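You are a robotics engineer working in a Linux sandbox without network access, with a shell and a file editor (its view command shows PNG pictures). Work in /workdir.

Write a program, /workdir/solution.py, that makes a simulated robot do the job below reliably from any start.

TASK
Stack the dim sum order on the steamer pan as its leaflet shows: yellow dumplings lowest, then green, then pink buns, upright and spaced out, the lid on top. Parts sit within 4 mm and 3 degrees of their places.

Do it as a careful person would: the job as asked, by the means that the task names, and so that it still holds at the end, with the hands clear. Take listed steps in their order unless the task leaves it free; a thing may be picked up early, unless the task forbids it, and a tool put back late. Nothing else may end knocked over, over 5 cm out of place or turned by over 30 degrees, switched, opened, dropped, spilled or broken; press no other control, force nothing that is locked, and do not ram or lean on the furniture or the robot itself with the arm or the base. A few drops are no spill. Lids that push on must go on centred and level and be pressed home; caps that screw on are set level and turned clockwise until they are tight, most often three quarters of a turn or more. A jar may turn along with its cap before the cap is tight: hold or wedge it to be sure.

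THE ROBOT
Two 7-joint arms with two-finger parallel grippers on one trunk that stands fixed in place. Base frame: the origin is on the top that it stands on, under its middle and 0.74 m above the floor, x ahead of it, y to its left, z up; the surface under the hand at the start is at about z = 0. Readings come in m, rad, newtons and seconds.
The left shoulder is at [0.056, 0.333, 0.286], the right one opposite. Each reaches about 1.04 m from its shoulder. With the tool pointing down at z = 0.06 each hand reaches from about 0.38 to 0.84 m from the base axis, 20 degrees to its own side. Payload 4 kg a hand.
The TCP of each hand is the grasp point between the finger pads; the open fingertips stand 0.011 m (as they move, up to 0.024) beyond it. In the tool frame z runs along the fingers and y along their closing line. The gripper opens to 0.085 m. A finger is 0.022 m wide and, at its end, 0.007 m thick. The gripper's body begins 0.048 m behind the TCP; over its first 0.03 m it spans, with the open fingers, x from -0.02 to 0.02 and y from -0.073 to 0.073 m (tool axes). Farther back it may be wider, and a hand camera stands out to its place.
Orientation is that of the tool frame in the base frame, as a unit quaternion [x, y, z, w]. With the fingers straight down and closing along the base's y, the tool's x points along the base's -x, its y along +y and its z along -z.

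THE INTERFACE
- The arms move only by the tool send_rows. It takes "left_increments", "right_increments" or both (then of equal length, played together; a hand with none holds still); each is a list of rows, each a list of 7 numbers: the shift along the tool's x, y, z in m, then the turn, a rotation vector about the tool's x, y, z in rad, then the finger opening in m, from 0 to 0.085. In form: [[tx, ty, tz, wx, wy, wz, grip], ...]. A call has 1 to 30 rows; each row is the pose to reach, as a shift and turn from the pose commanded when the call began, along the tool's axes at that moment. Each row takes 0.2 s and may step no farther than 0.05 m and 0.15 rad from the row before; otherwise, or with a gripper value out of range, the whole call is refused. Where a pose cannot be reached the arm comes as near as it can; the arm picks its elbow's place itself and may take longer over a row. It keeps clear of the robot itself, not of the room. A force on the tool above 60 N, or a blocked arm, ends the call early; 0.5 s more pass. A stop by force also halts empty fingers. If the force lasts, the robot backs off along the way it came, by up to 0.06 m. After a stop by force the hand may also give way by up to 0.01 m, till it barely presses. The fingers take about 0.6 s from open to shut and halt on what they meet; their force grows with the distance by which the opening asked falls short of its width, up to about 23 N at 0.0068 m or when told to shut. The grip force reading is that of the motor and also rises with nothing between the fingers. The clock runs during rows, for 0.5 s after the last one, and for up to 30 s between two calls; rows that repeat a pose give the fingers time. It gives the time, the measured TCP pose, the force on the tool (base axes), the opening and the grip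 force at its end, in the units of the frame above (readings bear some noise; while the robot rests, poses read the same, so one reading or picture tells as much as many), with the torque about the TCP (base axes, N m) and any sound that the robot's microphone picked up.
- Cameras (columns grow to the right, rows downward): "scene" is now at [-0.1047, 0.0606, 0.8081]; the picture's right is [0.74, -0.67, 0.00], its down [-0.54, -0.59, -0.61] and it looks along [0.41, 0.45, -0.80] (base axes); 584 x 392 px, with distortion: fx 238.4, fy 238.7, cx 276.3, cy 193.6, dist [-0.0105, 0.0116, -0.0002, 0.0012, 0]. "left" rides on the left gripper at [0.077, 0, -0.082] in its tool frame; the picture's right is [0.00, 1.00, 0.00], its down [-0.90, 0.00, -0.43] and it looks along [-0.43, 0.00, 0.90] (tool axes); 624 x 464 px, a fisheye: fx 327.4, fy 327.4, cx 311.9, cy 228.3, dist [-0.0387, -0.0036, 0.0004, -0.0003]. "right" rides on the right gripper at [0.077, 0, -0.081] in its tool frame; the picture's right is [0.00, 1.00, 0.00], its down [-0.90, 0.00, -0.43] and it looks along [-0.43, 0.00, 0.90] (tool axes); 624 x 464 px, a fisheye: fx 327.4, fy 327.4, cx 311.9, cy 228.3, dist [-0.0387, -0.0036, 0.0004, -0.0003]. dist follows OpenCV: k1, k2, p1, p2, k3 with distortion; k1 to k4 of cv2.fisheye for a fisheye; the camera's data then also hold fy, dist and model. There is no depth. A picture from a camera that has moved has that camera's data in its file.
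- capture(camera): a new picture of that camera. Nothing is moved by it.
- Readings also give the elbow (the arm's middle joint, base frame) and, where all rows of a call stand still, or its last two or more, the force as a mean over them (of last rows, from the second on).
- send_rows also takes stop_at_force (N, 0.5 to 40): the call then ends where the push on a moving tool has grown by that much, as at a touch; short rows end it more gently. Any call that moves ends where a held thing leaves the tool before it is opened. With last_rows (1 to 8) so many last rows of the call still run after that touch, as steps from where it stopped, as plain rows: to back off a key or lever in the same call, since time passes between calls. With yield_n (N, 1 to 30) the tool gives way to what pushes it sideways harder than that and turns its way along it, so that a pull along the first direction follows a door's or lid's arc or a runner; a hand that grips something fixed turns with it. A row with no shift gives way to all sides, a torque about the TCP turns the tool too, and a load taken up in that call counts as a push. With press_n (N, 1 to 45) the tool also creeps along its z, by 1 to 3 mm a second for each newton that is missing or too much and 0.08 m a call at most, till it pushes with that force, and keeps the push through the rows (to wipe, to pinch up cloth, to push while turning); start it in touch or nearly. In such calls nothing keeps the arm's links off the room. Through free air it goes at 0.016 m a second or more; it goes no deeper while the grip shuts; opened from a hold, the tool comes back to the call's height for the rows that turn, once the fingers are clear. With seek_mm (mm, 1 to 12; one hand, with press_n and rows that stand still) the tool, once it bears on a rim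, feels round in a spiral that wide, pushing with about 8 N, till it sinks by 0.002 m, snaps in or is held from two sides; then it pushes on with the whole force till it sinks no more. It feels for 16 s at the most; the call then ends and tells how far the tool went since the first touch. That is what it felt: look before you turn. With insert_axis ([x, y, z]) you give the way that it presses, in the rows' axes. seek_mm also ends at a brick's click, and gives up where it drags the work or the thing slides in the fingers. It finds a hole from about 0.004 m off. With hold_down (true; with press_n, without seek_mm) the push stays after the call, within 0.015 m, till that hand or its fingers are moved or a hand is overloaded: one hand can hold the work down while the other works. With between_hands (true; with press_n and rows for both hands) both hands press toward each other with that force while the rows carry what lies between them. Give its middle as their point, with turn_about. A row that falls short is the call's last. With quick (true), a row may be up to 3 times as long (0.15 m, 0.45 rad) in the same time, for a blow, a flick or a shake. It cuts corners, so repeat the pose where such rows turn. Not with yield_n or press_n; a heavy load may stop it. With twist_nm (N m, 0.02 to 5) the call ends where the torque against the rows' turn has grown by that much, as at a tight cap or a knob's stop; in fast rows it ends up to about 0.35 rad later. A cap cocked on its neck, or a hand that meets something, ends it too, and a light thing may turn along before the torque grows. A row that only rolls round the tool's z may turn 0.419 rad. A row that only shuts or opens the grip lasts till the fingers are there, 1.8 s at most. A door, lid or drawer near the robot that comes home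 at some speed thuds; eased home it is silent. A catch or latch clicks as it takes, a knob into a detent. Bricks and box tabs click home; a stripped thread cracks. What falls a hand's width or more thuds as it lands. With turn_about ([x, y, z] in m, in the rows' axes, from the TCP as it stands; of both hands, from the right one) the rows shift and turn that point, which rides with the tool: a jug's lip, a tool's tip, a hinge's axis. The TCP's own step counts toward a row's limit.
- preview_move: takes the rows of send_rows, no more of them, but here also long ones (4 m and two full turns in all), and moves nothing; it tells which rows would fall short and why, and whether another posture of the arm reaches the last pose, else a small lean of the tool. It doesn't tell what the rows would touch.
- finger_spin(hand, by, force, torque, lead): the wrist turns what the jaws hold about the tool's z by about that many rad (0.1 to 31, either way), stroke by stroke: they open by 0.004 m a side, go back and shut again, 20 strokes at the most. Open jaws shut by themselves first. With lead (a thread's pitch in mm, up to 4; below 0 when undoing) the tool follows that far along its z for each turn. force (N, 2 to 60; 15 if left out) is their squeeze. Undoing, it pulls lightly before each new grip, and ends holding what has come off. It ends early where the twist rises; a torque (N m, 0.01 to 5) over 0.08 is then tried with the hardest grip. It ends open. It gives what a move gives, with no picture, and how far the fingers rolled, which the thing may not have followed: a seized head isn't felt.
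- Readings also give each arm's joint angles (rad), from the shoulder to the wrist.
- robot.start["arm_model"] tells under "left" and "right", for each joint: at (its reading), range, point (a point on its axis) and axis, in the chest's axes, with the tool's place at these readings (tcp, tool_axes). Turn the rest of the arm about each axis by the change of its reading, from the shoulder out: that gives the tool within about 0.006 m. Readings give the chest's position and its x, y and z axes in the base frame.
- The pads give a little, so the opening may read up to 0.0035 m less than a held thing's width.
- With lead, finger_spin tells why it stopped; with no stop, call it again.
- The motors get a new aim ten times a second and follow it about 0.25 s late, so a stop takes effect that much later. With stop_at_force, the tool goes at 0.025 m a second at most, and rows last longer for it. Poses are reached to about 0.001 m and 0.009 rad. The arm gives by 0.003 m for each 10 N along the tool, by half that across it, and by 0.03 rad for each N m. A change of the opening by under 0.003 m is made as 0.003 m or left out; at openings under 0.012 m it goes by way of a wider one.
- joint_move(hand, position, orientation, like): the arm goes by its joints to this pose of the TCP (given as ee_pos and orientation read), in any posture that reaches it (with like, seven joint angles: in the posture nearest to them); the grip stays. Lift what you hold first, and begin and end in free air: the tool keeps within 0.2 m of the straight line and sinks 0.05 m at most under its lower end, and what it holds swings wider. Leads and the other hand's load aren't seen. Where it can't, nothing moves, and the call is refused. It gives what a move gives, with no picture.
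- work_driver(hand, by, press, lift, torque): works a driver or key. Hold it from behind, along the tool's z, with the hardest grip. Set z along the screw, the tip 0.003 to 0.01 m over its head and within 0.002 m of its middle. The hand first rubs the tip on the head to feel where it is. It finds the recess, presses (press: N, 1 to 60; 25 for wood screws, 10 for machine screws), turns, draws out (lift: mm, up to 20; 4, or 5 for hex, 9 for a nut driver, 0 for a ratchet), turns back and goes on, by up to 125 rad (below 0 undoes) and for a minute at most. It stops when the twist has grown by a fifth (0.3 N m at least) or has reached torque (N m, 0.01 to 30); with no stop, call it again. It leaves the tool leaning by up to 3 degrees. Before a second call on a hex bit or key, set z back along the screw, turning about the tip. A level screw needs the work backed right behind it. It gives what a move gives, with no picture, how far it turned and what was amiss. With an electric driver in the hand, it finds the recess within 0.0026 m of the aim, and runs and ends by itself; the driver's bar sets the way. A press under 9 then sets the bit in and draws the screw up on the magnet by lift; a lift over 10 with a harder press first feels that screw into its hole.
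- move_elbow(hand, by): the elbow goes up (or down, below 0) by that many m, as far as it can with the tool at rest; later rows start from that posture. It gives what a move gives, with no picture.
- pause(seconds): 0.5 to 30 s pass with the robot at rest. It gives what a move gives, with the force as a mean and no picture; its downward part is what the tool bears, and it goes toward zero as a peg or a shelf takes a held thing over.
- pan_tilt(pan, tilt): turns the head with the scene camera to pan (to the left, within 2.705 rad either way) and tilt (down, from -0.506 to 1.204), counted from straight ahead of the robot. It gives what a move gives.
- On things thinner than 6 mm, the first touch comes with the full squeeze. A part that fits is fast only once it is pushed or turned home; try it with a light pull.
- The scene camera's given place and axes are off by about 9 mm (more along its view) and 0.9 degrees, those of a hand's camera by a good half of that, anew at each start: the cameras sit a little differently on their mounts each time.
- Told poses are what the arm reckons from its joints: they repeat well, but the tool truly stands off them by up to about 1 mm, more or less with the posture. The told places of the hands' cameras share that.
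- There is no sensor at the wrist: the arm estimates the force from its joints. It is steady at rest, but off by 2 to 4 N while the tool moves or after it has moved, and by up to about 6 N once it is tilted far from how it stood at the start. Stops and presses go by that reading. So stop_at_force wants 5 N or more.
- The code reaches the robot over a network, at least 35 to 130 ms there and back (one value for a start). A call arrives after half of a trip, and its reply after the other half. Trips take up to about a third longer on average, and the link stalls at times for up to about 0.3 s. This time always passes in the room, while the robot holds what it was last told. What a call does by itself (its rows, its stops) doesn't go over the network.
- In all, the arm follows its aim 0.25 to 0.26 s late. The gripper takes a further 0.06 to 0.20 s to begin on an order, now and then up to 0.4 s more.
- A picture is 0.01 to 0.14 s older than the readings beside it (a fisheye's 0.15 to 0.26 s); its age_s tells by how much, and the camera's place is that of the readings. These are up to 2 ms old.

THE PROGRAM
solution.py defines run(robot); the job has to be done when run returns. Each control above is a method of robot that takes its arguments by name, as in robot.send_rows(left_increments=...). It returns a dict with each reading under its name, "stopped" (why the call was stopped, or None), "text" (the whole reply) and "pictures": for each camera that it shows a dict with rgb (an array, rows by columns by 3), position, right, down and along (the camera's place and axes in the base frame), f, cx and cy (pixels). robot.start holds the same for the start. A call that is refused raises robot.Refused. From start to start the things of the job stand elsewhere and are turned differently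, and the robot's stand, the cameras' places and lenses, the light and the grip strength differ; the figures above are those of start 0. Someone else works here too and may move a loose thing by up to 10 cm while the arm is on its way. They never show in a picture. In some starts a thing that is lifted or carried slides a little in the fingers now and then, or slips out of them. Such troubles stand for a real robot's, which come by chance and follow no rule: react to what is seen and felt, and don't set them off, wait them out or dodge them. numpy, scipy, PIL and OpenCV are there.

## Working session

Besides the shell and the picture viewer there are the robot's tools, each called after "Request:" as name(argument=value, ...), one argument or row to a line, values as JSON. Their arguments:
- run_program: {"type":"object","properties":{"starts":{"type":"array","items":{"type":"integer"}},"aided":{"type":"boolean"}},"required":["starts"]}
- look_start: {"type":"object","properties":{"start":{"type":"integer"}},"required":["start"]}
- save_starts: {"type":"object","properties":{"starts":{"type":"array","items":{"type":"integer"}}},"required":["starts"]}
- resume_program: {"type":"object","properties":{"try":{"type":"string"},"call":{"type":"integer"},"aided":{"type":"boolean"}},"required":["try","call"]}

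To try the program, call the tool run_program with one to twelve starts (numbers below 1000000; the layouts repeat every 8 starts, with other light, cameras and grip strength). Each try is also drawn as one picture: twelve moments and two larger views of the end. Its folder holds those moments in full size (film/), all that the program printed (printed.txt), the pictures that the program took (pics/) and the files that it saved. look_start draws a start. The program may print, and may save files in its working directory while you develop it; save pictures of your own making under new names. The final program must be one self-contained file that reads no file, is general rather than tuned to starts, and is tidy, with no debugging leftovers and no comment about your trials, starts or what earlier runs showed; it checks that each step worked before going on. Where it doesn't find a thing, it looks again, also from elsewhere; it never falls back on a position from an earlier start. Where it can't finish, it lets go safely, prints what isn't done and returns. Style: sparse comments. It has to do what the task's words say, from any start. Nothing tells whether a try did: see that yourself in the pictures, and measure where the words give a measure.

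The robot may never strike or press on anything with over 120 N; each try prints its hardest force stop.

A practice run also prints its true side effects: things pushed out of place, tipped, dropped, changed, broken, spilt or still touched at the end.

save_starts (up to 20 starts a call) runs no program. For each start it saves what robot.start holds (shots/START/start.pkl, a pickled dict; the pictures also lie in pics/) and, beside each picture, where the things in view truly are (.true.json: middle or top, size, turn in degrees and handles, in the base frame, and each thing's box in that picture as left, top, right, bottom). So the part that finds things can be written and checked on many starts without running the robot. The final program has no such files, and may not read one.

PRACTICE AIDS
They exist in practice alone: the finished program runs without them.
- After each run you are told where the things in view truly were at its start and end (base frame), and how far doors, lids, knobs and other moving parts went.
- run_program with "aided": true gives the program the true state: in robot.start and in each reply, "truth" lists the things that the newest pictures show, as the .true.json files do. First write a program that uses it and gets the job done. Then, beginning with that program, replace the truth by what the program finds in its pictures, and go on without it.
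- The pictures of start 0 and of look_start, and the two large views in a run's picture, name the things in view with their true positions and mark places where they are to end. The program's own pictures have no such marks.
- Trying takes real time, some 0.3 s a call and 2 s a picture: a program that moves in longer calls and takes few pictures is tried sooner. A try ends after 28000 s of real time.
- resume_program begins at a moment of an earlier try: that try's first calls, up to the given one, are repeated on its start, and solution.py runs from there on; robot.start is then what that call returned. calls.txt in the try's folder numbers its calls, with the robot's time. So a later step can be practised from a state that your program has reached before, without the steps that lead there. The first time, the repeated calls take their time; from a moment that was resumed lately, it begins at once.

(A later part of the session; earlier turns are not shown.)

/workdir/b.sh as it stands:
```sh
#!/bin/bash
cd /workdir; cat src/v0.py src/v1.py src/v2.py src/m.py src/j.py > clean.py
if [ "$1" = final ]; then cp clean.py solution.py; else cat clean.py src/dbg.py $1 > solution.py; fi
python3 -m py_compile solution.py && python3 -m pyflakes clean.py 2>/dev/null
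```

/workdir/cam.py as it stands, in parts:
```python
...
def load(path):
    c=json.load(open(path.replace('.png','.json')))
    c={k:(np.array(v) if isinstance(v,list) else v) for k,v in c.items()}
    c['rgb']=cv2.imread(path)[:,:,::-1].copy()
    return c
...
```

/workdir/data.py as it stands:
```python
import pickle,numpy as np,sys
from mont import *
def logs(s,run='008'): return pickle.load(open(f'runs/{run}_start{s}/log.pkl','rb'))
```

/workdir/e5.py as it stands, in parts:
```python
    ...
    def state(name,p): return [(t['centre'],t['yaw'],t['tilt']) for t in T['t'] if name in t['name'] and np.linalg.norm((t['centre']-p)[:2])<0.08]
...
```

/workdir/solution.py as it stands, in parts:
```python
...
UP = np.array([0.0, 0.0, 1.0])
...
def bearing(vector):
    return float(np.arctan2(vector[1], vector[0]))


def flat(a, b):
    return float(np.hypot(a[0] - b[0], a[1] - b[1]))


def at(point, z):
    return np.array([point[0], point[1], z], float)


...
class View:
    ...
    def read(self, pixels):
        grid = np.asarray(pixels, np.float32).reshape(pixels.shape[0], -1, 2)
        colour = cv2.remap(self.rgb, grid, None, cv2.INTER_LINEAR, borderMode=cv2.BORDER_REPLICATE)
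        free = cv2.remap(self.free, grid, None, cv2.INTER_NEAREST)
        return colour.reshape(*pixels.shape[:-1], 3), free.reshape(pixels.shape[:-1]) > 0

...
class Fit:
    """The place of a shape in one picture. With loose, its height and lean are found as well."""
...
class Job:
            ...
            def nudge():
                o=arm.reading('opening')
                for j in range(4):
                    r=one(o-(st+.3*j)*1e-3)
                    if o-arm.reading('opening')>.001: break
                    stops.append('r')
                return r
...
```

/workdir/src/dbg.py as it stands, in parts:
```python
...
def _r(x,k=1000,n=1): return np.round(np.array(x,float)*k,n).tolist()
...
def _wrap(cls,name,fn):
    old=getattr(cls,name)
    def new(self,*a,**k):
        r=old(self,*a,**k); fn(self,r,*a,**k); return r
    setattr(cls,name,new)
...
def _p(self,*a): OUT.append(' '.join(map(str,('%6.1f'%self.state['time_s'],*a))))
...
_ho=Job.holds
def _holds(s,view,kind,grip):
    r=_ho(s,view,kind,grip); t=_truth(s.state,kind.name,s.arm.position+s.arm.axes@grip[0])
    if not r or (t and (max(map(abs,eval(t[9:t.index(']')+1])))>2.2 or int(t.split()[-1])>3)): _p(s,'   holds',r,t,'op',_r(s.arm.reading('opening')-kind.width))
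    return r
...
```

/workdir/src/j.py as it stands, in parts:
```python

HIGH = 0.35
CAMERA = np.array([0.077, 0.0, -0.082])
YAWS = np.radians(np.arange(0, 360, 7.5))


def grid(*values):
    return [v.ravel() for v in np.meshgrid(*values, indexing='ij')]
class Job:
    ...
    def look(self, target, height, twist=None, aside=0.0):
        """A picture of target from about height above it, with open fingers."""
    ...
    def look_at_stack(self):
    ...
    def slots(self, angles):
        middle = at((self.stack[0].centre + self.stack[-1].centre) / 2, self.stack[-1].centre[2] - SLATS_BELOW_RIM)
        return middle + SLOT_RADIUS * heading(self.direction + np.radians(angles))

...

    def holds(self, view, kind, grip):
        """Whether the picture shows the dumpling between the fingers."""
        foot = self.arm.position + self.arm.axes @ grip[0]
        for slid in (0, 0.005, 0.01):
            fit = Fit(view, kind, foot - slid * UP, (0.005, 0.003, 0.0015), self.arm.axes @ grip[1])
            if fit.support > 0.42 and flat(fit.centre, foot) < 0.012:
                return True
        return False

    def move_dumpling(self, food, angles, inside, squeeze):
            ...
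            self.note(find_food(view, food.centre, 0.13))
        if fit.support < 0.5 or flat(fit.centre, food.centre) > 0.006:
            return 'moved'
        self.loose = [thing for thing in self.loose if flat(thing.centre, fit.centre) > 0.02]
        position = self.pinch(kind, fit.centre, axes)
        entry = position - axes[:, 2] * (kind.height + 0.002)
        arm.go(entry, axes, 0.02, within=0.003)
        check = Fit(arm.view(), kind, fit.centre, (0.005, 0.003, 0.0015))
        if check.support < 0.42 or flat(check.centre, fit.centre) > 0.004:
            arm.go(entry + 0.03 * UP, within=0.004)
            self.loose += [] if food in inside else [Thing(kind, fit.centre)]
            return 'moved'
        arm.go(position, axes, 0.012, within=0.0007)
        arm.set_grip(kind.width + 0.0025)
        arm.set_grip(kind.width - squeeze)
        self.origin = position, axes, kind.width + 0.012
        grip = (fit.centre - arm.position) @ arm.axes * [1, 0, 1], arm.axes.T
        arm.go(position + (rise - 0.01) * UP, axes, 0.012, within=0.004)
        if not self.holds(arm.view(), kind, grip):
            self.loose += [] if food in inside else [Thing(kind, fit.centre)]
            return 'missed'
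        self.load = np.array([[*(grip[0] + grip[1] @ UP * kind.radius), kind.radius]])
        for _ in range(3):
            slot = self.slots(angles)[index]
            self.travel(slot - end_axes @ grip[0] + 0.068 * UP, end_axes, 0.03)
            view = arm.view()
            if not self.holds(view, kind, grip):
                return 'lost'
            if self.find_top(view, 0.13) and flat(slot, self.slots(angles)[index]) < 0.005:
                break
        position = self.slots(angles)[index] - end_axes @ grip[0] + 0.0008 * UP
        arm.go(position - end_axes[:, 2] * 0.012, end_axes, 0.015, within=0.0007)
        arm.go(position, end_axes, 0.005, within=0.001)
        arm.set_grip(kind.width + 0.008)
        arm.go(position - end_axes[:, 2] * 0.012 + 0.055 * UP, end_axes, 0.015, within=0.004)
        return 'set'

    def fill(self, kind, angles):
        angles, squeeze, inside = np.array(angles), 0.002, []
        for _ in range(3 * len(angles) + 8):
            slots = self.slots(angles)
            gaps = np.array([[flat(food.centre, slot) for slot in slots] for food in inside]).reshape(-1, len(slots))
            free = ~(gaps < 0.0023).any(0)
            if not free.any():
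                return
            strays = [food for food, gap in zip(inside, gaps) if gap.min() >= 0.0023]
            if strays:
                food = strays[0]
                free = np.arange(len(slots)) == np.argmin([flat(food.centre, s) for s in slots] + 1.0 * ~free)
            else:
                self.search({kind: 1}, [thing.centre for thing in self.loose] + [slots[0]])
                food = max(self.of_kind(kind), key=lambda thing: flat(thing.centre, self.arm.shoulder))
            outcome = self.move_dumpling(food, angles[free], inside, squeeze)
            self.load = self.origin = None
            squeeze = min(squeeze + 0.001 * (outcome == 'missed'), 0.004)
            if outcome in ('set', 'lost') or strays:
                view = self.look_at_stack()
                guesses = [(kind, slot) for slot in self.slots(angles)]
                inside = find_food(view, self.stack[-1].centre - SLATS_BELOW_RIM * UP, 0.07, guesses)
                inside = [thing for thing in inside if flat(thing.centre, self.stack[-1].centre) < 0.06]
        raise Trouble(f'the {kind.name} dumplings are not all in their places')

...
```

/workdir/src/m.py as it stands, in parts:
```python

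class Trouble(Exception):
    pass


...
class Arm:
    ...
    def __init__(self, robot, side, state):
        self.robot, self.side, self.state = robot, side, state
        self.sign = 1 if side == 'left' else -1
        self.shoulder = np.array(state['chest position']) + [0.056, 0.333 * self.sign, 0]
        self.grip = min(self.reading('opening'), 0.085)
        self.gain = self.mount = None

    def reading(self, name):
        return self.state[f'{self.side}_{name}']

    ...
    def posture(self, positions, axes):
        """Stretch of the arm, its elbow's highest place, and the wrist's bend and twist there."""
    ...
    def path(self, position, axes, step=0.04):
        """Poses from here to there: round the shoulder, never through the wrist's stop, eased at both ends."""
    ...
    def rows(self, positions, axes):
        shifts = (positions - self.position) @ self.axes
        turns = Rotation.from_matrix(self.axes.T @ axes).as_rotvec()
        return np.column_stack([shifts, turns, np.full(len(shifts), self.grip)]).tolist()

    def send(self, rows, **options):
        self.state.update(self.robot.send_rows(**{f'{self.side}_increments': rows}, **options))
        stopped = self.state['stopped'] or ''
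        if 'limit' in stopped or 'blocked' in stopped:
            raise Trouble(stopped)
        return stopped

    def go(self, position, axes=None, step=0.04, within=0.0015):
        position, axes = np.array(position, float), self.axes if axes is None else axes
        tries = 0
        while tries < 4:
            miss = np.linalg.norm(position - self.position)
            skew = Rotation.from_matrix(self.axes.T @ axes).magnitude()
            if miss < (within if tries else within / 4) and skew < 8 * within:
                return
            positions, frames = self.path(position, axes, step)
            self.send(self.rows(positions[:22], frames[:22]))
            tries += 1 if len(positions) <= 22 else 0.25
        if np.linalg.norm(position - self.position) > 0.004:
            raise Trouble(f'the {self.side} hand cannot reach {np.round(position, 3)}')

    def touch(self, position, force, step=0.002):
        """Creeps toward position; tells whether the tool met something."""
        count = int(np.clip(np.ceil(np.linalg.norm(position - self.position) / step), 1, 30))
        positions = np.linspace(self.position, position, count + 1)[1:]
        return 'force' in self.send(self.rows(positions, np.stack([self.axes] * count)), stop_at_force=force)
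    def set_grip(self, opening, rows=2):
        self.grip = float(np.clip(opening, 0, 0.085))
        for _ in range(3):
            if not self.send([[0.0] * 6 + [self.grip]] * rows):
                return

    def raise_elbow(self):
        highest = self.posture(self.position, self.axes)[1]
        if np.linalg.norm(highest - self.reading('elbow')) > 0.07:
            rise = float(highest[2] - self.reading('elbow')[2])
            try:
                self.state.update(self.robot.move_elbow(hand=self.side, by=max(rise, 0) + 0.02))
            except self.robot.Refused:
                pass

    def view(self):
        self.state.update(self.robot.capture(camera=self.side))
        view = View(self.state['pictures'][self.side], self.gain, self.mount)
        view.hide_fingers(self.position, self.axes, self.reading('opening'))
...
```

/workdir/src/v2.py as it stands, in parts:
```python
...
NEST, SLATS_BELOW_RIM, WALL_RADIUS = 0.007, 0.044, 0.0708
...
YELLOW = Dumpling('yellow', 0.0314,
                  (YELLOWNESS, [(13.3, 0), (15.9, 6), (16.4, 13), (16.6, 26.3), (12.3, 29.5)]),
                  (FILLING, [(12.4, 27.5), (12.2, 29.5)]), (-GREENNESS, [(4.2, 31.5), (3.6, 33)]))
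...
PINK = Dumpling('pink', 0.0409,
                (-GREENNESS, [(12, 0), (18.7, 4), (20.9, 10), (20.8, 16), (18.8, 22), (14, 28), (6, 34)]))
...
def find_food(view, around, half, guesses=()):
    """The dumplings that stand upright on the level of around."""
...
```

```bash
cd /workdir && cat src/v2.py; cat src/dbg.py; cat vis.py; cat e13.py
```

```text
# Sizes in m. A part's place is the middle of its rim; a dumpling's is the middle of its foot.
BOARD_TOP, TRAY_FLOOR = 0.012, 0.016
NEST, SLATS_BELOW_RIM, WALL_RADIUS = 0.007, 0.044, 0.0708
PAN = Rim('pan', 0.040, 0.0, (0.0819, 0.0, LIGHT, 1), (0.0688, -0.001, LIGHT, -1))
BASKET = Rim('basket', 0.056, 0.0, (0.0753, -0.0024, BAMBOO, 1), (0.0678, 0.0, LIGHT, -1))
LID = Rim('lid', 0.0205, 0.040, (0.0765, 0.0, BAMBOO, 1))
YELLOW = Dumpling('yellow', 0.0314,
                  (YELLOWNESS, [(13.3, 0), (15.9, 6), (16.4, 13), (16.6, 26.3), (12.3, 29.5)]),
                  (FILLING, [(12.4, 27.5), (12.2, 29.5)]), (-GREENNESS, [(4.2, 31.5), (3.6, 33)]))
GREEN = Dumpling('green', 0.0371,
                 (GREENNESS, [(12, 0), (16.7, 4), (19.3, 9), (19.2, 14), (17.5, 19), (12, 24), (6, 31)]),
                 (LIGHT, [(4.9, 32)]))
PINK = Dumpling('pink', 0.0409,
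                (-GREENNESS, [(12, 0), (18.7, 4), (20.9, 10), (20.8, 16), (18.8, 22), (14, 28), (6, 34)]))
ORDER = ((YELLOW, (45, 135, 225, 315)), (GREEN, (90, 210, 330)), (PINK, (90, 210, 330)))
SLOT_RADIUS = 0.0343


def annulus(inner, outer, step):
    n = int(np.ceil(outer / step))
    y, x = np.mgrid[-n:n + 1, -n:n + 1] * step
    r = np.hypot(x, y)
    weight = ((r >= inner) & (r <= outer)).astype(np.float32)
    return weight / weight.sum(), x / np.maximum(r, step), y / np.maximum(r, step)


def spread(image, kernel):
    return cv2.filter2D(image.astype(np.float32), -1, kernel.astype(np.float32), borderType=cv2.BORDER_CONSTANT)


def peaks(score, least, apart):
    score = score.copy()
    while score.max() > least:
        row, column = np.unravel_index(score.argmax(), score.shape)
        yield row, column, float(score[row, column])
        cv2.circle(score, (int(column), int(row)), int(apart), 0, -1)


def hues(colour):
    """Masks of the pixels that are tan or yellow, green and pink."""
    r, g, b = np.moveaxis(colour, -1, 0)
    level = colour.max(-1) + 10
    green, warm = colour @ GREENNESS / level, ((r + g) / 2 - b) / level
    is_green = (green > 0.12) & (g > 1.04 * r)
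    is_pink = (green < -0.1) & (b > g - 0.02 * level) & (b > 0.3 * r)
    is_tan = (warm > 0.14) & (g > 0.55 * r) & ~is_green & ~is_pink
    return {name: mask & (level > 45) for name, mask in (('yellow', is_tan), ('green', is_green), ('pink', is_pink))}


def roundness(colour, free, step, circles):
    """For each place in a plan, how much of these circles about it shows as an edge: 0 to 1."""
    level = cv2.GaussianBlur(colour.max(2), (0, 0), 3) + 30
    score = 0
    for radius, _, channel, sign in circles:
        image = cv2.GaussianBlur((colour @ np.atleast_2d(channel).mean(0)).astype(np.float32), (0, 0), 1)
        gy, gx = np.gradient(image) / level
        weight = free / (np.hypot(gx, gy) + 0.01)
        band, x, y = annulus(radius - 0.75 * step, radius + 0.75 * step, step)
        fall = -sign * (spread(gx * weight, band * x) + spread(gy * weight, band * y))
        score = score + fall / np.maximum(spread(free, band), 0.6) / len(circles)
    return score


def spot_rims(view, shape, around, half, least=0.4, step=0.002):
    """Rough places on the level of around where the picture shows this rim, best first."""
    points, colour, free = view.plan(around, half + 0.09, step)
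    disc = annulus(0, 0.065, step)[0]
    tan = spread(hues(colour)['yellow'] & free, disc) / np.maximum(spread(free, disc), 0.1)
    score = roundness(colour, free, step, shape.circles) * (tan < 0.35 if shape is PAN else tan > 0.2)
    score *= np.abs(points - around).max(2) <= half
    return [points[i, j] for i, j, _ in peaks(score, least, 0.06 / step)]


def grain(view, centre, axes, periods, angles):
    """Direction and strength of the stripes in a disc, given as periods at angles to that direction."""
    ticks = np.arange(-56, 57) * 0.001
    x, y = np.meshgrid(ticks, ticks)
    colour, free = view.sample(centre + np.stack([x, y, 0 * x], -1) @ axes.T)
    weight = (np.clip(1.5 - 1.5 * (x * x + y * y) / 0.056 ** 2, 0, 1) * free).astype(np.float32)
    image = np.log(colour @ np.array([0.25, 0.25, 0.5], np.float32) + 20)
    image -= cv2.GaussianBlur(image * weight, (0, 0), 7) / (cv2.GaussianBlur(weight, (0, 0), 7) + 1e-6)
    spectrum = np.abs(np.fft.fftshift(np.fft.fft2(image * weight, (512, 512)))) / max(weight.sum(), 1500)
    directions = np.arange(0, np.pi, 0.002)
    strength = 1
    for period, angle in zip(periods, angles):
        radii = 0.512 / period * np.array([0.96, 1, 1.04])[:, None, None]
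        u, v = np.moveaxis(256 + radii * heading(directions + angle)[:, :2], -1, 0)
        strength = strength * np.sqrt(np.abs(map_coordinates(spectrum, [v, u], order=3).max(0)))
    return float(directions[strength.argmax()]), float(strength.max()), float(np.median(strength))


def slats(fit):
    """Direction of a basket's slats, or None where it shows none."""
    angle, peak, usual = grain(fit.view, fit.centre - SLATS_BELOW_RIM * fit.axes[:, 2], fit.axes,
                               (0.016, 0.008), (np.pi / 2, np.pi / 2))
    return bearing(fit.axes @ heading(angle)) if peak > max(0.03, 4 * usual) else None


def handle(fit):
    """Direction of the lid's handle: that line of the weave along which the weave is hidden."""
    angle, peak, usual = grain(fit.view, fit.centre + 0.008 * fit.axes[:, 2], fit.axes,
                               (0.0147, 0.0147), (np.pi / 4, -np.pi / 4))
    if peak < max(0.008, 2.5 * usual):
        return None

    def weave(direction):
        along, across = heading(direction), heading(direction + np.pi / 2)
        local = (np.linspace(-0.026, 0.026, 53)[:, None, None] * along
                 + np.linspace(-0.0025, 0.0025, 5)[:, None] * across + 0.035 * UP)
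        colour, free = fit.view.sample(fit.centre + local @ fit.axes.T)
        image = gaussian_filter1d(np.log(colour.sum(2) + colour[..., 2] + 60), 1.0, axis=0)
        ripple = (image - gaussian_filter1d(image, 5.0, axis=0))[free]
        return np.abs(ripple).mean() if ripple.size else 1.0

    return bearing(fit.axes @ heading(min((angle, angle + np.pi / 2), key=weave)))


def spot_food(view, around, half, step=0.0015):
    """Rough places (kind, foot) of what looks like dumplings on the level of around."""
    points, colour, free = view.plan(around + 0.029 * UP, half, step)
    score = roundness(colour, free, step, [(0.0123, 0, FILLING, 1)])
    found = [(YELLOW, at(points[i, j], around[2])) for i, j, _ in peaks(score, 0.5, 0.02 / step)]
    points, colour, free = view.plan(around + 0.014 * UP, half, step)
    masks = hues(colour)
    for kind in (YELLOW, GREEN, PINK):
        mask = masks[kind.name] & free
        inside, outside = annulus(0, 0.9 * kind.radius, step)[0], annulus(0.026, 0.031, step)[0]
        score = (spread(mask, inside) / np.maximum(spread(free, inside), 0.6)
                 - spread(mask, outside) / np.maximum(spread(free, outside), 0.3))
        if kind is not YELLOW:
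            edge = roundness(colour, free, step, [(kind.radius, 0, kind.bodies[0][0], 1)])
            score = np.maximum(score, edge * (spread(mask, inside) > 0.1))
        found += [(kind, at(points[i, j], around[2]))
                  for i, j, _ in peaks(cv2.GaussianBlur(score, (0, 0), 1), 0.45, 0.027 / step)]
    return found


class Thing:
    """A part or dumpling as last seen."""

    def __init__(self, shape, centre, yaw=0.0, axes=np.eye(3), upright=True, fit=None):
        self.shape, self.centre, self.yaw, self.axes = shape, np.array(centre, float), yaw, axes
        self.upright, self.fit = upright, fit

    def solid(self):
        """The thing as an upright tube: x, y, inner radius, outer radius, top."""
        if isinstance(self.shape, Dumpling):
            return [*self.centre[:2], -1, self.shape.radius, self.centre[2] + self.shape.height]
        return [*self.centre[:2], -1, self.shape.radius + 0.001, self.centre[2] + self.shape.above]


def measure_part(view, shape, guess, loose=False, axes=np.eye(3), reaches=(0.005, 0.0025, 0.0012), least=0.55):
    fit = Fit(view, shape, guess, reaches, axes, loose)
    if fit.support < least or fit.visible < 0.35:
        return None
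    yaw = {BASKET: slats, LID: handle}.get(shape, lambda _: 0.0)(fit)
    return None if yaw is None else Thing(shape, fit.centre, yaw, fit.axes, fit=fit)


def find_parts(view, around, half, shapes=(PAN, BASKET, LID), least=0.5):
    """The pan, baskets and lid that stand on the board."""
    found = []
    for shape in shapes:
        for guess in spot_rims(view, shape, at(around, BOARD_TOP + shape.below), half, 0.45):
            thing = measure_part(view, shape, guess, least=least)
            if thing and all(flat(thing.centre, other.centre) > 0.1 for other in found):
                found.append(thing)
    return found


def find_food(view, around, half, guesses=()):
    """The dumplings that stand upright on the level of around."""
    found = []
    for kind, guess in [*guesses, *spot_food(view, around, half)]:
        fit = Fit(view, kind, guess, (0.005, 0.003, 0.0015))
        good = fit.visible > 0.55 and fit.support > 0.55 and (kind is PINK or fit.marks > 0.5)
        if good and all(flat(fit.centre, other.centre) > 0.02 for other in found):
            found.append(Thing(kind, fit.centre, fit=fit))
    return found


def calibrate(views):
    """How the camera sits off its told place, from rims that several pictures share."""
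    mount = np.zeros(6)
    fits = [thing.fit for view in views for thing in find_parts(view, view.position, 0.3, least=0.25)]
    for reaches in ((0.004, 0.002), (0.002, 0.0012), None):
        marks, seen = [], []
        for fit in fits:
            same = [i for i, m in enumerate(marks) if m.shape is fit.shape and flat(m.centre, fit.centre) < 0.05]
            seen.append(same[0] if same else len(marks))
            marks += [] if same else [fit]

        def residual(x):
            errors = []
            for fit, i in zip(fits, seen):
                fit.view.set_mount(x[:6])
                errors.append(misfit(fit.view, fit.edges, at(x[6 + 2 * i:], fit.centre[2]), np.eye(3)))
            return np.concatenate(errors + [np.tile(x[:6] / 0.012, 200)])

        if len(fits) < len(marks) + 3:
            return None
        x = np.concatenate([mount] + [m.centre[:2] for m in marks])
        x = least_squares(residual, x, loss='cauchy', f_scale=1.0, x_scale=0.001, ftol=1e-5).x
        mount, error = x[:6], np.median(np.abs(residual(x)[:-1200]))
        if reaches:
            fits = [Fit(fit.view, fit.shape, at(x[6 + 2 * i:], fit.centre[2]), reaches) for fit, i in zip(fits, seen)]
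            fits = [fit for fit in fits if fit.support > 0.6]
    return mount if error < 0.7 else None


import pickle, traceback, time as _time
LOG=[]; TR={}
def _name(t): return {'pork':'yellow','chive':'green','peach':'pink'}.get(t['name'].split()[0],t['name'].split()[-1])
def _r(x,k=1000,n=1): return np.round(np.array(x,float)*k,n).tolist()
def _truth(state,name,p):
    c=[t for t in state.get('truth') or [] if _name(t)==name]
    if not c: return None
    off={'basket':.028,'lid':-.0095,'pan':.02}
    P=lambda t:np.array(t['centre'])+UP*off.get(name,-t['size'][2]/2)
    t=min(c,key=lambda t:np.linalg.norm(P(t)-p))
    return 'true-est %s yaw %s tilt %s'%(_r(P(t)-p),t['yaw'],t['tilt'])
def _wrap(cls,name,fn):
    old=getattr(cls,name)
    def new(self,*a,**k):
        r=old(self,*a,**k); fn(self,r,*a,**k); return r
    setattr(cls,name,new)
OUT=[]
def _p(self,*a): OUT.append(' '.join(map(str,('%6.1f'%self.state['time_s'],*a))))
def _view(self,v):
    import sys
    who=sys._getframe(2).f_code.co_name+'/'+sys._getframe(3).f_code.co_name
    pic={k:x for k,x in v.picture.items() if k!='rgb'}; pic['png']=cv2.imencode('.png',np.asarray(v.picture['rgb']))[1]
    LOG.append((who,pic,self.state.get('truth'),(self.position,self.axes),self.reading('opening'),self.state['time_s'],self.mount,self.gain))
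_wrap(Arm,'view',_view)
def _send(self,r,rows,**k):
    hi=self.posture(self.position,self.axes)[1]; d=np.linalg.norm(hi-self.reading('elbow')); TR['elbow']=max(TR.get('elbow',0),d); TR['calls']=TR.get('calls',0)+1
    if r and 'changed' not in r and not ('held thing' in r and not any(rows[0][:6])): _p(self,'STOP',r[:70],'rows',len(rows),'grip',_r(self.grip),_r(self.reading('opening')))
    if 'short' in self.state['text'] or 'fell' in self.state['text']: _p(self,'SHORT',[l for l in self.state['text'].split('\n') if 'short' in l or 'fell' in l][0][:200])
    snd=[l for l in self.state['text'].split('\n') if 'sound' in l.lower() or 'thud' in l]
    if snd: _p(self,'SOUND',snd[0][:120])
_wrap(Arm,'send',_send)
_re=Arm.raise_elbow
def _raise(self):
    d=lambda:np.linalg.norm(self.posture(self.position,self.axes)[1]-self.reading('elbow'))
    a,t,p=d(),self.state['time_s'],self.position; _re(self)
    if a>.07 and (d()>.07 or a>.13 or np.linalg.norm(p-self.position)>.002): _p(self,'elbow',self.side,_r([a,d()],n=0),'dt %.1f'%(self.state['time_s']-t),'shift',_r(self.position-p),_r(self.reading('joint angles'),1,2))
Arm.raise_elbow=_raise
_wrap(Job,'tune_camera',lambda s,r,*a:_p(s,'mount',s.arm.side,_r(s.arm.mount),len(s.loose)))
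_wrap(Job,'survey',lambda s,r:_p(s,'survey dir %.1f'%np.degrees(s.direction),'pan',_r(s.stack[0].centre),len(s.loose),'pics',len(LOG)))
_wrap(Job,'pick_part',lambda s,r,p:r is None and _p(s,'pick failed',p.shape.name))
_wrap(Job,'stack_part',lambda s,r,sh:_p(s,'STACKED',sh.name,_r(s.stack[-1].centre-s.stack[0].centre),'%.1f'%np.degrees(wrap(s.stack[-1].yaw-s.direction,np.pi)),_truth(s.state,sh.name,s.stack[-1].centre)))
_wrap(Arm,'touch',lambda s,r,p,f,*a:f<10 and s.position[2]-p[2]>.0055 and _p(s,'touch',r,_r(s.position-p),s.reading('contact_force')))
_mp=measure_part
def measure_part(view,shape,guess,loose=False,*a,**k):
    r=_mp(view,shape,guess,loose,*a,**k)
    if loose and (r is None or np.linalg.norm(r.centre-guess)>.003 or r.axes[2,2]<.9992): _p(TR['job'],'  loose',shape.name,r and (_r(r.centre-guess),_r(r.axes[:2,2],57.3),round(float(np.degrees(r.yaw)%180),1),'s%.2f'%r.fit.support),r and _truth(TR['job'].state,shape.name,r.centre))
    return r
_wrap(Job,'move_dumpling',lambda s,r,f,an,ins,sq:(r!='set' or f in ins) and _p(s,f.shape.name,r,'from',_r(f.centre,n=0),'tilt %.2f'%np.arccos(min(1,-s.arm.axes[2,2])),'sq',sq,'stray' if f in ins else ''))
_ho=Job.holds
def _holds(s,view,kind,grip):
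    r=_ho(s,view,kind,grip); t=_truth(s.state,kind.name,s.arm.position+s.arm.axes@grip[0])
    if not r or (t and (max(map(abs,eval(t[9:t.index(']')+1])))>2.2 or int(t.split()[-1])>3)): _p(s,'   holds',r,t,'op',_r(s.arm.reading('opening')-kind.width))
    return r
Job.holds=_holds
def _fill(s,r,kind,angles):
    fs=find_food(View_last[0],s.stack[-1].centre-SLATS_BELOW_RIM*UP,.07)
    _p(s,'filled',kind.name,[round(min([flat(f.centre,x) for f in fs]+[.099])*1e3,1) for x in s.slots(angles)],[_truth(s.state,kind.name,x)[9:].split(' yaw')[0] for x in s.slots(angles)] if s.state.get('truth') else '')
View_last=[None]
_wrap(Job,'look_at_stack',lambda s,r:View_last.__setitem__(0,r))
_wrap(Job,'fill',_fill)
_ji=Job.__init__
def _init(s,robot): _ji(s,robot); TR['job']=s
Job.__init__=_init
_run=run
def run(robot):
    try: _run(robot)
    except Exception: print(traceback.format_exc()[-900:])
    open('notes.txt','w').write('\n'.join(OUT)+'\n'); print('end t',TR['job'].state['time_s'],'calls',TR.get('calls'),'pics',len(LOG),'elbow %.3f'%TR.get('elbow',0))
    pickle.dump(LOG,open('log.pkl','wb'))
for f in ('v0','v1','v2'): exec(open(f'src/{f}.py').read())
from data import *
import time
np.set_printoptions(precision=4,suppress=True,linewidth=170)
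def mk(l,gain=None,mount=None):
    tag,c,tr,(p,R),op=l
    v=View(c,gain,mount); v.hide_fingers(p,R,op); return v
NAME={'pork':'yellow','chive':'green','peach':'pink'}
def tname(t): return NAME.get(t['name'].split()[0],t['name'].split()[-1])
def rl(run):
    L=pickle.load(open(f'runs/{run}/log.pkl','rb')); out=[]
    for who,pic,tr,(p,R),op,t,mount,gain in L:
        pic=dict(pic); pic['rgb']=cv2.imdecode(pic.pop('png'),1); out.append(dict(who=who,pic=pic,truth=tr,p=p,R=R,op=op,t=t,mount=mount,gain=gain))
    return out
def vw(l,mount=None):
    v=View(l['pic'],l['gain'],l['mount'] if mount is None else mount); v.hide_fingers(l['p'],l['R'],l['op']); return v
def show(L,idx,n=4,sc=.75,name='v/a.png'): mont([lab(L[i]['pic']['rgb'],'%d %s %.0f'%(i,L[i]['who'],L[i]['t'])) for i in idx],n,name,sc)

def run(robot):
    job=Job(robot); arm=job.arms[0]; rng=np.random.default_rng(int(np.asarray(robot.start['pictures']['scene']['rgb']).sum()))
    K={'yellow':YELLOW,'green':GREEN,'pink':PINK}
    job.take_arm(arm,[np.array([.55,.5,0])]); arm.go([.5,.62,.36],level(1.0),within=.02); arm.raise_elbow(); arm.view()
    arm.set_grip(0,4); S=arm.reading('grip_force'); arm.set_grip(.05)
    for t in job.state['truth']:
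        n=_name(t); c=np.array(t['centre'])
        if n in K: job.loose.append(Thing(K[n],at(c,.016)))
        elif n=='lid': job.loose.append(Thing(LID,at(c,.0325)))
        elif n=='basket': job.loose.append(Thing(BASKET,at(c,.068)))
        elif n=='pan': job.loose.append(Thing(PAN,at(c,.052)))
    foods=[t for t in job.loose if isinstance(t.shape,Dumpling)]; off=rng.integers(60); cnt={}; REC=[]
    def cur(k,p):
        ts=[u for u in job.state['truth'] if _name(u)==k.name]
        u=min(ts,key=lambda u:flat(u['centre'],p)); return np.array(u['centre'])-UP*u['size'][2]/2,u['tilt']
    stops=[]; old=Arm.send
    def send(self,rows,**k):
        r=old(self,rows,**k)
        if r: stops.append('c' if not any(rows[0][:6]) else 'M')
        return r
    Arm.send=send
    def one(o):
        arm.grip=o; arm.send([[0]*6+[o]]); return round((k.width-arm.reading('opening'))*1e3,1),arm.reading('grip_force')
    V=VARIANTS
    try:
      for i,f in enumerate(foods):
        k=f.shape; d,st=V[(i+off)%len(V)]; cnt[k.name]=cnt.get(k.name,0)+1
        yaws,leans=grid(YAWS,np.arange(0,.51,.05)); A=pose(yaws,leans); P=job.pinch(k,f.centre,A)
        cost=job.cost(P,A,hand_balls(k.width+.012),job.solids(f),.008)+job.turning(P,A)+arm.strain(P+.07*UP,A)+5*leans
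        A0=A[cost.argmin()]; arm.grip=k.width+.012
        job.travel(job.pinch(k,f.centre,A0)+.06*UP,A0); arm.view()
        for rep in range(6 if k is YELLOW else 3):
            c,tilt=cur(k,f.centre); A=turn(rng.uniform(-.15,.15)*UP)@A0
            if tilt>5 or abs(c[2]-.016)>.003 or flat(c,f.centre)>.012: break
            p=job.pinch(k,at(c,.016)+rng.normal(0,.0005,3)*[1,1,0],A); stops.clear()
            arm.grip=k.width+.012; arm.go(p,A,.012,within=.0007)
            def nudge():
                o=arm.reading('opening')
                for j in range(4):
                    r=one(o-(st+.3*j)*1e-3)
                    if o-arm.reading('opening')>.001: break
                    stops.append('r')
                return r
            for sub in range(3):
                stops.clear(); one(k.width+.009); one(k.width+(6-d)*1e-3); a=nudge(); stops.append('|'); b=nudge()
                if sub<2:
                    arm.send([[0,0,.0002*(-1)**sub,0,0,0,arm.grip]]); b2=round((k.width-arm.reading('opening'))*1e3,1),arm.reading('grip_force')
                    REC.append(dict(S=S,name=k.name[0]+str(cnt[k.name]),d=d,st=st,a=a,b=b,b2=b2,z=1,e=[0,0,0],t=0,stops=''.join(stops)))
            arm.go(p+.04*UP,A,.012,within=.004); b2=round((k.width-arm.reading('opening'))*1e3,1),arm.reading('grip_force'); z=cur(k,c)[0][2]-c[2]
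            if z>.02: arm.go(p+[-.04,-.03,.06],turn(.25*UP)@A,.03,within=.004)
            arm.go(p+.012*UP,A,.03,within=.001)
            c2,t2=cur(k,c); e=(c2-c-(arm.position-p))*1e3
            REC.append(dict(S=S,name=k.name[0]+str(cnt[k.name]),d=d,st=st,a=a,b=b,b2=b2,z=z,e=e,t=t2,stops=''.join(stops)))
            if e[2]<-8: arm.set_grip(k.width+.012); continue
            arm.go(p+.0008*UP,A,.005,within=.001); arm.set_grip(k.width+.008)
        arm.go(arm.position+.06*UP,within=.004)
    except Trouble as t: print(t)
    pickle.dump(REC,open('rec.pkl','wb'))
VARIANTS=[(2,2.1),(2.6,2.1),(3.2,2.1)]
```

```bash
cd /workdir && cat runs/012_start39/notes.txt | cut -c1-220; ls runs/012_start39; head -c 1500 runs/012_start39/calls.txt; python3 - <<'E'
import pickle,numpy as np
np.set_printoptions(precision=3,suppress=True,linewidth=170)
s=pickle.load(open('shots/7/start.pkl','rb'))
for side in ('left','right'):
    m=s['arm_model'][side]; print(side,{k:v for k,v in m.items() if k!='joints'})
    for j in m.get('joints',[]): print('  ',j)
for i in [0,1,3,4,5,6,7,10,15,23,31]:
    s=pickle.load(open(f'shots/{i}/start.pkl','rb'))
    print(i,*[np.array(s[k]) for k in ('left_ee_pos','left_joint angles','right_ee_pos','right_joint angles')])
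E
```

```text
  20.5 elbow left [247.0, 57.0] dt 2.1 shift [-0.1, 0.3, 0.2] [2.15, -0.17, 1.76, 1.68, 0.17, 1.43, 2.72]
  23.2 SHORT left hand out of reach, approached as far as the arm can: row 8 (row 8: joint 1 at its end (1 is at the shoulder); short by 0.012 m and 0.017 rad)
  24.0 SHORT left hand out of reach, approached as far as the arm can: row 1 (row 1: joint 1 at its end (1 is at the shoulder); short by 0.021 m and 0.035 rad)
  24.8 SHORT left hand out of reach, approached as far as the arm can: row 1 (row 1: joint 1 at its end (1 is at the shoulder); short by 0.02 m and 0.035 rad)
  25.5 SHORT left hand out of reach, approached as far as the arm can: row 1 (row 1: joint 1 at its end (1 is at the shoulder); short by 0.019 m and 0.035 rad)
calls.txt
film.png
log.pkl
notes.txt
printed.txt
solution.py
1 1.9 s send_rows
2 6.8 s send_rows
3 11.8 s send_rows
4 13.8 s send_rows
5 18.4 s send_rows
6 20.5 s move_elbow
7 23.2 s send_rows
8 24.0 s send_rows
9 24.8 s send_rows
10 25.5 s send_rows
left {'at': [-0.47892, 0.2974, -1.07565, 1.57795, 0.26424, 1.42297, 2.52427], 'range': [[-3.05433, 3.05433], [-2.19911, 2.19911], [-3.05433, 3.05433], [0.03491, 2.53073], [-3.05433, 3.05433], [-2.04204, 2.04204], [-3.05433, 3.05433]], 'point': [[0.06, 0.33, -0.1283], [0.0575, 0.3348, 0.0], [0.1093, 0.3688, 0.2012], [0.1607, 0.3921, 0.404], [0.3255, 0.2676, 0.3752], [0.4108, 0.2068, 0.3597], [0.4109, 0.2067, 0.1922]], 'axis': [[0.0, 0.0, -1.0], [-0.4608, 0.8875, 0.0], [0.2601, 0.1351, 0.9561], [0.5276, 0.8094, -0.2579], [0.8068, -0.5724, -0.1461], [0.5787, 0.8155, 0.0005], [0.0013, -0.0003, -1.0]], 'slides': [False, False, False, False, False, False, False], 'tcp': [0.4111, 0.2066, 0.0502], 'tool_axes': [[-1.0, -0.0001, -0.0013], [-0.0001, 1.0, -0.0003], [0.0013, -0.0003, -1.0]]}
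right {'at': [-0.77458, 0.88488, -1.54933, 1.58633, 0.88733, 1.54357, 2.34485], 'range': [[-3.05433, 3.05433], [-2.19911, 2.19911], [-3.05433, 3.05433], [0.03491, 2.53073], [-3.05433, 3.05433], [-2.04204, 2.04204], [-3.05433, 3.05433]], 'point': [[0.06, -0.33, -0.1283], [0.0562, -0.3338, 0.0], [0.1681, -0.4523, 0.1333], [0.2817, -0.5632, 0.2715], [0.4248, -0.4116, 0.2709], [0.4989, -0.3359, 0.2681], [0.4992, -0.336, 0.1007]], 'axis': [[0.0, 0.0, 1.0], [0.6995, 0.7147, 0.0], [-0.553, 0.5412, -0.6334], [-0.4376, 0.4583, 0.7736], [-0.7003, -0.7134, 0.0264], [-0.7137, 0.7005, -0.0024], [-0.0023, 0.0011, 1.0]], 'slides': [False, False, False, False, False, False, False], 'tcp': [0.4995, -0.3361, -0.0414], 'tool_axes': [[-1.0, 0.0021, -0.0023], [0.0021, 1.0, -0.0011], [0.0023, -0.0011, -1.0]]}
0 [0.168 0.663 0.361] [-0.991  0.084  0.298  1.599 -0.024  1.463 -1.85 ] [0.371 0.063 0.257] [ 0.908  0.494  0.016  1.368 -0.009  1.279  2.25 ]
1 [0.39  0.244 0.347] [-0.778  0.634 -1.784  1.63   0.62   1.648  2.143] [ 0.499 -0.335  0.244] [-0.756  0.738 -1.342  1.587  0.728  1.405  2.485]
3 [0.451 0.49  0.308] [ 0.124  0.316  0.712  1.543 -0.208  1.36  -2.534] [0.374 0.042 0.357] [ 0.869  0.422  0.002  1.157 -0.002  1.56   2.274]
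4 [0.467 0.59  0.263] [-0.284  0.464  0.449  1.433 -0.202  1.292 -2.395] [0.373 0.049 0.236] [ 0.874  0.489 -0.003  1.447  0.003  1.204  2.264]
5 [0.396 0.487 0.339] [ 0.019  0.147  0.545  1.613 -0.077  1.403 -2.609] [0.37  0.067 0.235] [ 0.915  0.517  0.016  1.4   -0.009  1.223  2.243]
6 [0.387 0.527 0.364] [-0.108  0.169  0.538  1.51  -0.087  1.485 -2.496] [ 0.499 -0.336  0.245] [-0.668  0.578 -1.051  1.59   0.518  1.278  2.677]
7 [0.411 0.206 0.336] [-0.478  0.297 -1.075  1.578  0.264  1.422  2.524] [ 0.5   -0.336  0.244] [-0.775  0.885 -1.55   1.587  0.887  1.543  2.344]
10 [0.41  0.617 0.34 ] [-0.419  0.346  0.407  1.349 -0.14   1.473 -2.328] [ 0.499 -0.335  0.245] [-0.593  0.513 -0.892  1.593  0.417  1.236  2.768]
15 [0.415 0.198 0.338] [-0.398  0.291 -0.993  1.555  0.244  1.429  2.531] [ 0.499 -0.335  0.244] [-0.618  0.531 -0.939  1.593  0.445  1.246  2.742]
23 [0.413 0.202 0.284] [-0.382  0.319 -0.956  1.698  0.272  1.267  2.508] [ 0.499 -0.335  0.285] [ 0.607  0.421  0.923  1.548 -0.34   1.342 -2.789]
31 [0.496 0.223 0.309] [-0.356  0.504 -0.972  1.41   0.414  1.44   2.531] [ 0.499 -0.335  0.244] [-0.709  0.63  -1.157  1.588  0.59   1.316  2.609]
```

```bash
cd /workdir && cp -r src src_012 && python3 - <<'E'
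import re
m=open('src/m.py').read()
m=m.replace('''    def go(self, position, axes=None, step=0.04, within=0.0015):
        position, axes = np.array(position, float), self.axes if axes is None else axes
''','''    def go(self, position, axes=None, step=0.04, within=0.0015, wary=False):
        """Moves to the pose; with wary, it gives up and tells so where what is held seems to leave."""
        position, axes = np.array(position, float), self.axes if axes is None else axes
''')
m=m.replace('''            if miss < (within if tries else within / 4) and skew < 8 * within:
                return
            positions, frames = self.path(position, axes, step)
            self.send(self.rows(positions[:22], frames[:22]))
            tries += 1 if len(positions) <= 22 else 0.25
        if np.linalg.norm(position - self.position) > 0.004:
            raise Trouble(f'the {self.side} hand cannot reach {np.round(position, 3)}')
''','''            if miss < (within if tries else within / 4) and skew < 8 * within:
                break
            positions, frames = self.path(position, axes, step)
            if 'held thing' in self.send(self.rows(positions[:22], frames[:22])):
                self.slipped_at = self.position
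                if wary:
                    return False
            tries += 1 if len(positions) <= 22 and not self.state['stopped'] else 0.25
        if np.linalg.norm(position - self.position) > max(within, 0.004):
            raise Trouble(f'the {self.side} hand cannot reach {np.round(position, 3)}')
        return True
''')
m=m.replace("self.gain = self.mount = None","self.gain = self.mount = self.slipped_at = None")
m=m.replace('''    def raise_elbow(self):
''','''    def nudge(self):
        """Shuts the fingers by their least step, which is also their gentlest."""
        before = self.reading('opening')
        for step in (0.0021, 0.0024, 0.0027, 0.003):
            self.grip = before - step
            self.send([[0.0] * 6 + [self.grip]])
            if before - self.reading('opening') > 0.001:
                return

    def unwind(self):
        """Brings the joints back to their plain posture, high up in free air."""
        position, axes = self.position, self.axes
        self.go(at(position, max(position[2], HIGH + 0.02)), within=0.03)
        like = np.array(self.reading('joint angles'))
        like[:3] = -self.sign * bearing(position - self.shoulder), 0.4, 0.0
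        like[4:] = 0.0, abs(like[5]), -self.sign * self.posture(position, axes)[3]
        self.state.update(self.robot.joint_move(hand=self.side, position=self.position.tolist(),
                                                orientation=list(self.reading('orientation')), like=like.tolist()))
        self.go(at(position, self.position[2]), axes, within=0.004)
        self.go(position, axes)

    def raise_elbow(self):
''')
m=m.replace('''            except self.robot.Refused:
                pass

    def view''','''            except self.robot.Refused:
                pass
        if abs(self.reading('joint angles')[2]) > 1.4:
            self.unwind()

    def view''')
m=m.replace('''

class Trouble(Exception):''','''

HIGH = 0.35


class Trouble(Exception):''',1)
open('src/m.py','w').write(m)
j=open('src/j.py').read()
j=j.replace("HIGH = 0.35\n","")
j=j.replace('''flat(check.centre, fit.centre) > 0.004:
            arm.go(entry''','''flat(check.centre, fit.centre) > 0.0025:
            arm.go(entry''')
j=j.replace('''        arm.set_grip(kind.width + 0.0025)
        arm.set_grip(kind.width - squeeze)
''','''        arm.set_grip(kind.width * (1 - squeeze) + 0.006, 1)
        arm.nudge()
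        arm.nudge()
''')
j=j.replace('''        arm.go(position - end_axes[:, 2] * 0.012, end_axes, 0.015, within=0.0007)
        arm.go(position, end_axes, 0.005, within=0.001)
        arm.set_grip(kind.width + 0.008)
        arm.go(position - end_axes[:, 2] * 0.012 + 0.055 * UP, end_axes, 0.015, within=0.004)
        return 'set'
''','''        return 'set' if self.set_down(kind, grip, position, end_axes) else 'lost'

    def set_down(self, kind, grip, position, axes):
        """Lowers the held dumpling and lets go; tells whether it stayed in the fingers until then."""
        arm, held = self.arm, True
        near = position - axes[:, 2] * 0.012
        for goal, step, within in ((near + 0.026 * UP, 0.015, 0.003), (near, 0.015, 0.0007), (position, 0.005, 0.001)):
            while held:
                arrived = arm.go(goal, axes, step, within, wary=True)
                if not arrived or within > 0.002:
                    held = self.holds(arm.view(), kind, grip, min(arm.position[2] - position[2], 0.012) / 2)
                if arrived:
                    break
        arm.set_grip(kind.width + 0.008)
        arm.go(near + 0.055 * UP, axes, 0.015, within=0.004)
        return held
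''')
j=j.replace('''    def holds(self, view, kind, grip):
        """Whether the picture shows the dumpling between the fingers."""
        foot = self.arm.position + self.arm.axes @ grip[0]
        for slid in (0, 0.005, 0.01):
            fit = Fit(view, kind, foot - slid * UP, (0.005, 0.003, 0.0015), self.arm.axes @ grip[1])
            if fit.support > 0.42 and flat(fit.centre, foot) < 0.012:''','''    def holds(self, view, kind, grip, slide=0.006):
        """Whether the picture shows the dumpling between the fingers, give or take a slide."""
        foot = self.arm.position + self.arm.axes @ grip[0]
        for slid in (0, slide):
            fit = Fit(view, kind, foot - slid * UP, (0.005, 0.003, 0.0015), self.arm.axes @ grip[1])
            if fit.support > 0.42 and flat(fit.centre, foot) < 0.003 + slide:''')
j=j.replace("np.array(angles), 0.002, []","np.array(angles), 0.065, []")
j=j.replace("squeeze = min(squeeze + 0.001 * (outcome == 'missed'), 0.004)","squeeze = min(squeeze + 0.012, 0.1) if outcome == 'missed' else 0.065")
j=j.replace('''                view = self.look_at_stack()
                guesses = [(kind, slot) for slot in self.slots(angles)]
                inside = find_food(view, self.stack[-1].centre - SLATS_BELOW_RIM * UP, 0.07, guesses)
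                inside = [thing for thing in inside if flat(thing.centre, self.stack[-1].centre) < 0.06]
''','''                inside = self.look_inside(kind, angles, len(inside) + (outcome == 'set' and not strays))
''')
j=j.replace('''    def fill(self, kind, angles):
''','''    def look_inside(self, kind, angles, count):
        """The dumplings that stand in the top basket; looks from more sides if they are fewer than count."""
        inside = []
        for twist in (None, 0.0, 1.8, -1.8):
            view = self.look_at_stack() if twist is None else self.look(self.stack[-1].centre, 0.17, twist)
            floor = self.stack[-1].centre - SLATS_BELOW_RIM * UP
            for thing in find_food(view, floor, 0.07, [(kind, slot) for slot in self.slots(angles)]) if view else []:
                if flat(thing.centre, floor) < 0.06 and all(flat(thing.centre, t.centre) > 0.02 for t in inside):
                    inside.append(thing)
            if len(inside) >= count:
                break
        return inside

    def fill(self, kind, angles):
''')
open('src/j.py','w').write(j)
v=open('src/v2.py').read()
v=v.replace("good = fit.visible > 0.55 and fit.support > 0.55 and (kind is PINK or fit.marks > 0.5)","good = fit.visible > 0.55 and fit.support > (0.45 if kind is YELLOW else 0.55) and (kind is PINK or fit.marks > 0.5)")
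open('src/v2.py','w').write(v)
d=open('src/dbg.py').read()
d=d.replace("def _holds(s,view,kind,grip):\n    r=_ho(s,view,kind,grip)","def _holds(s,view,kind,grip,*a):\n    r=_ho(s,view,kind,grip,*a)")
d=d.replace("_wrap(Job,'tune_camera'","_wrap(Arm,'unwind',lambda s,r:_p(s,'UNWIND',s.side,_r(s.reading('joint angles'),1,2)))\n_wrap(Job,'tune_camera'")
d=d.replace("'sq',sq,","'sq %.3f'%sq,")
open('src/dbg.py','w').write(d)
E
./b.sh; grep -c . solution.py; grep -h moved runs/012_start*/notes.txt | cut -c1-150
```

```text
1105
 480.8 pink moved from [577.0, 180.0, 16.0] tilt 0.00 sq 0.004 
```

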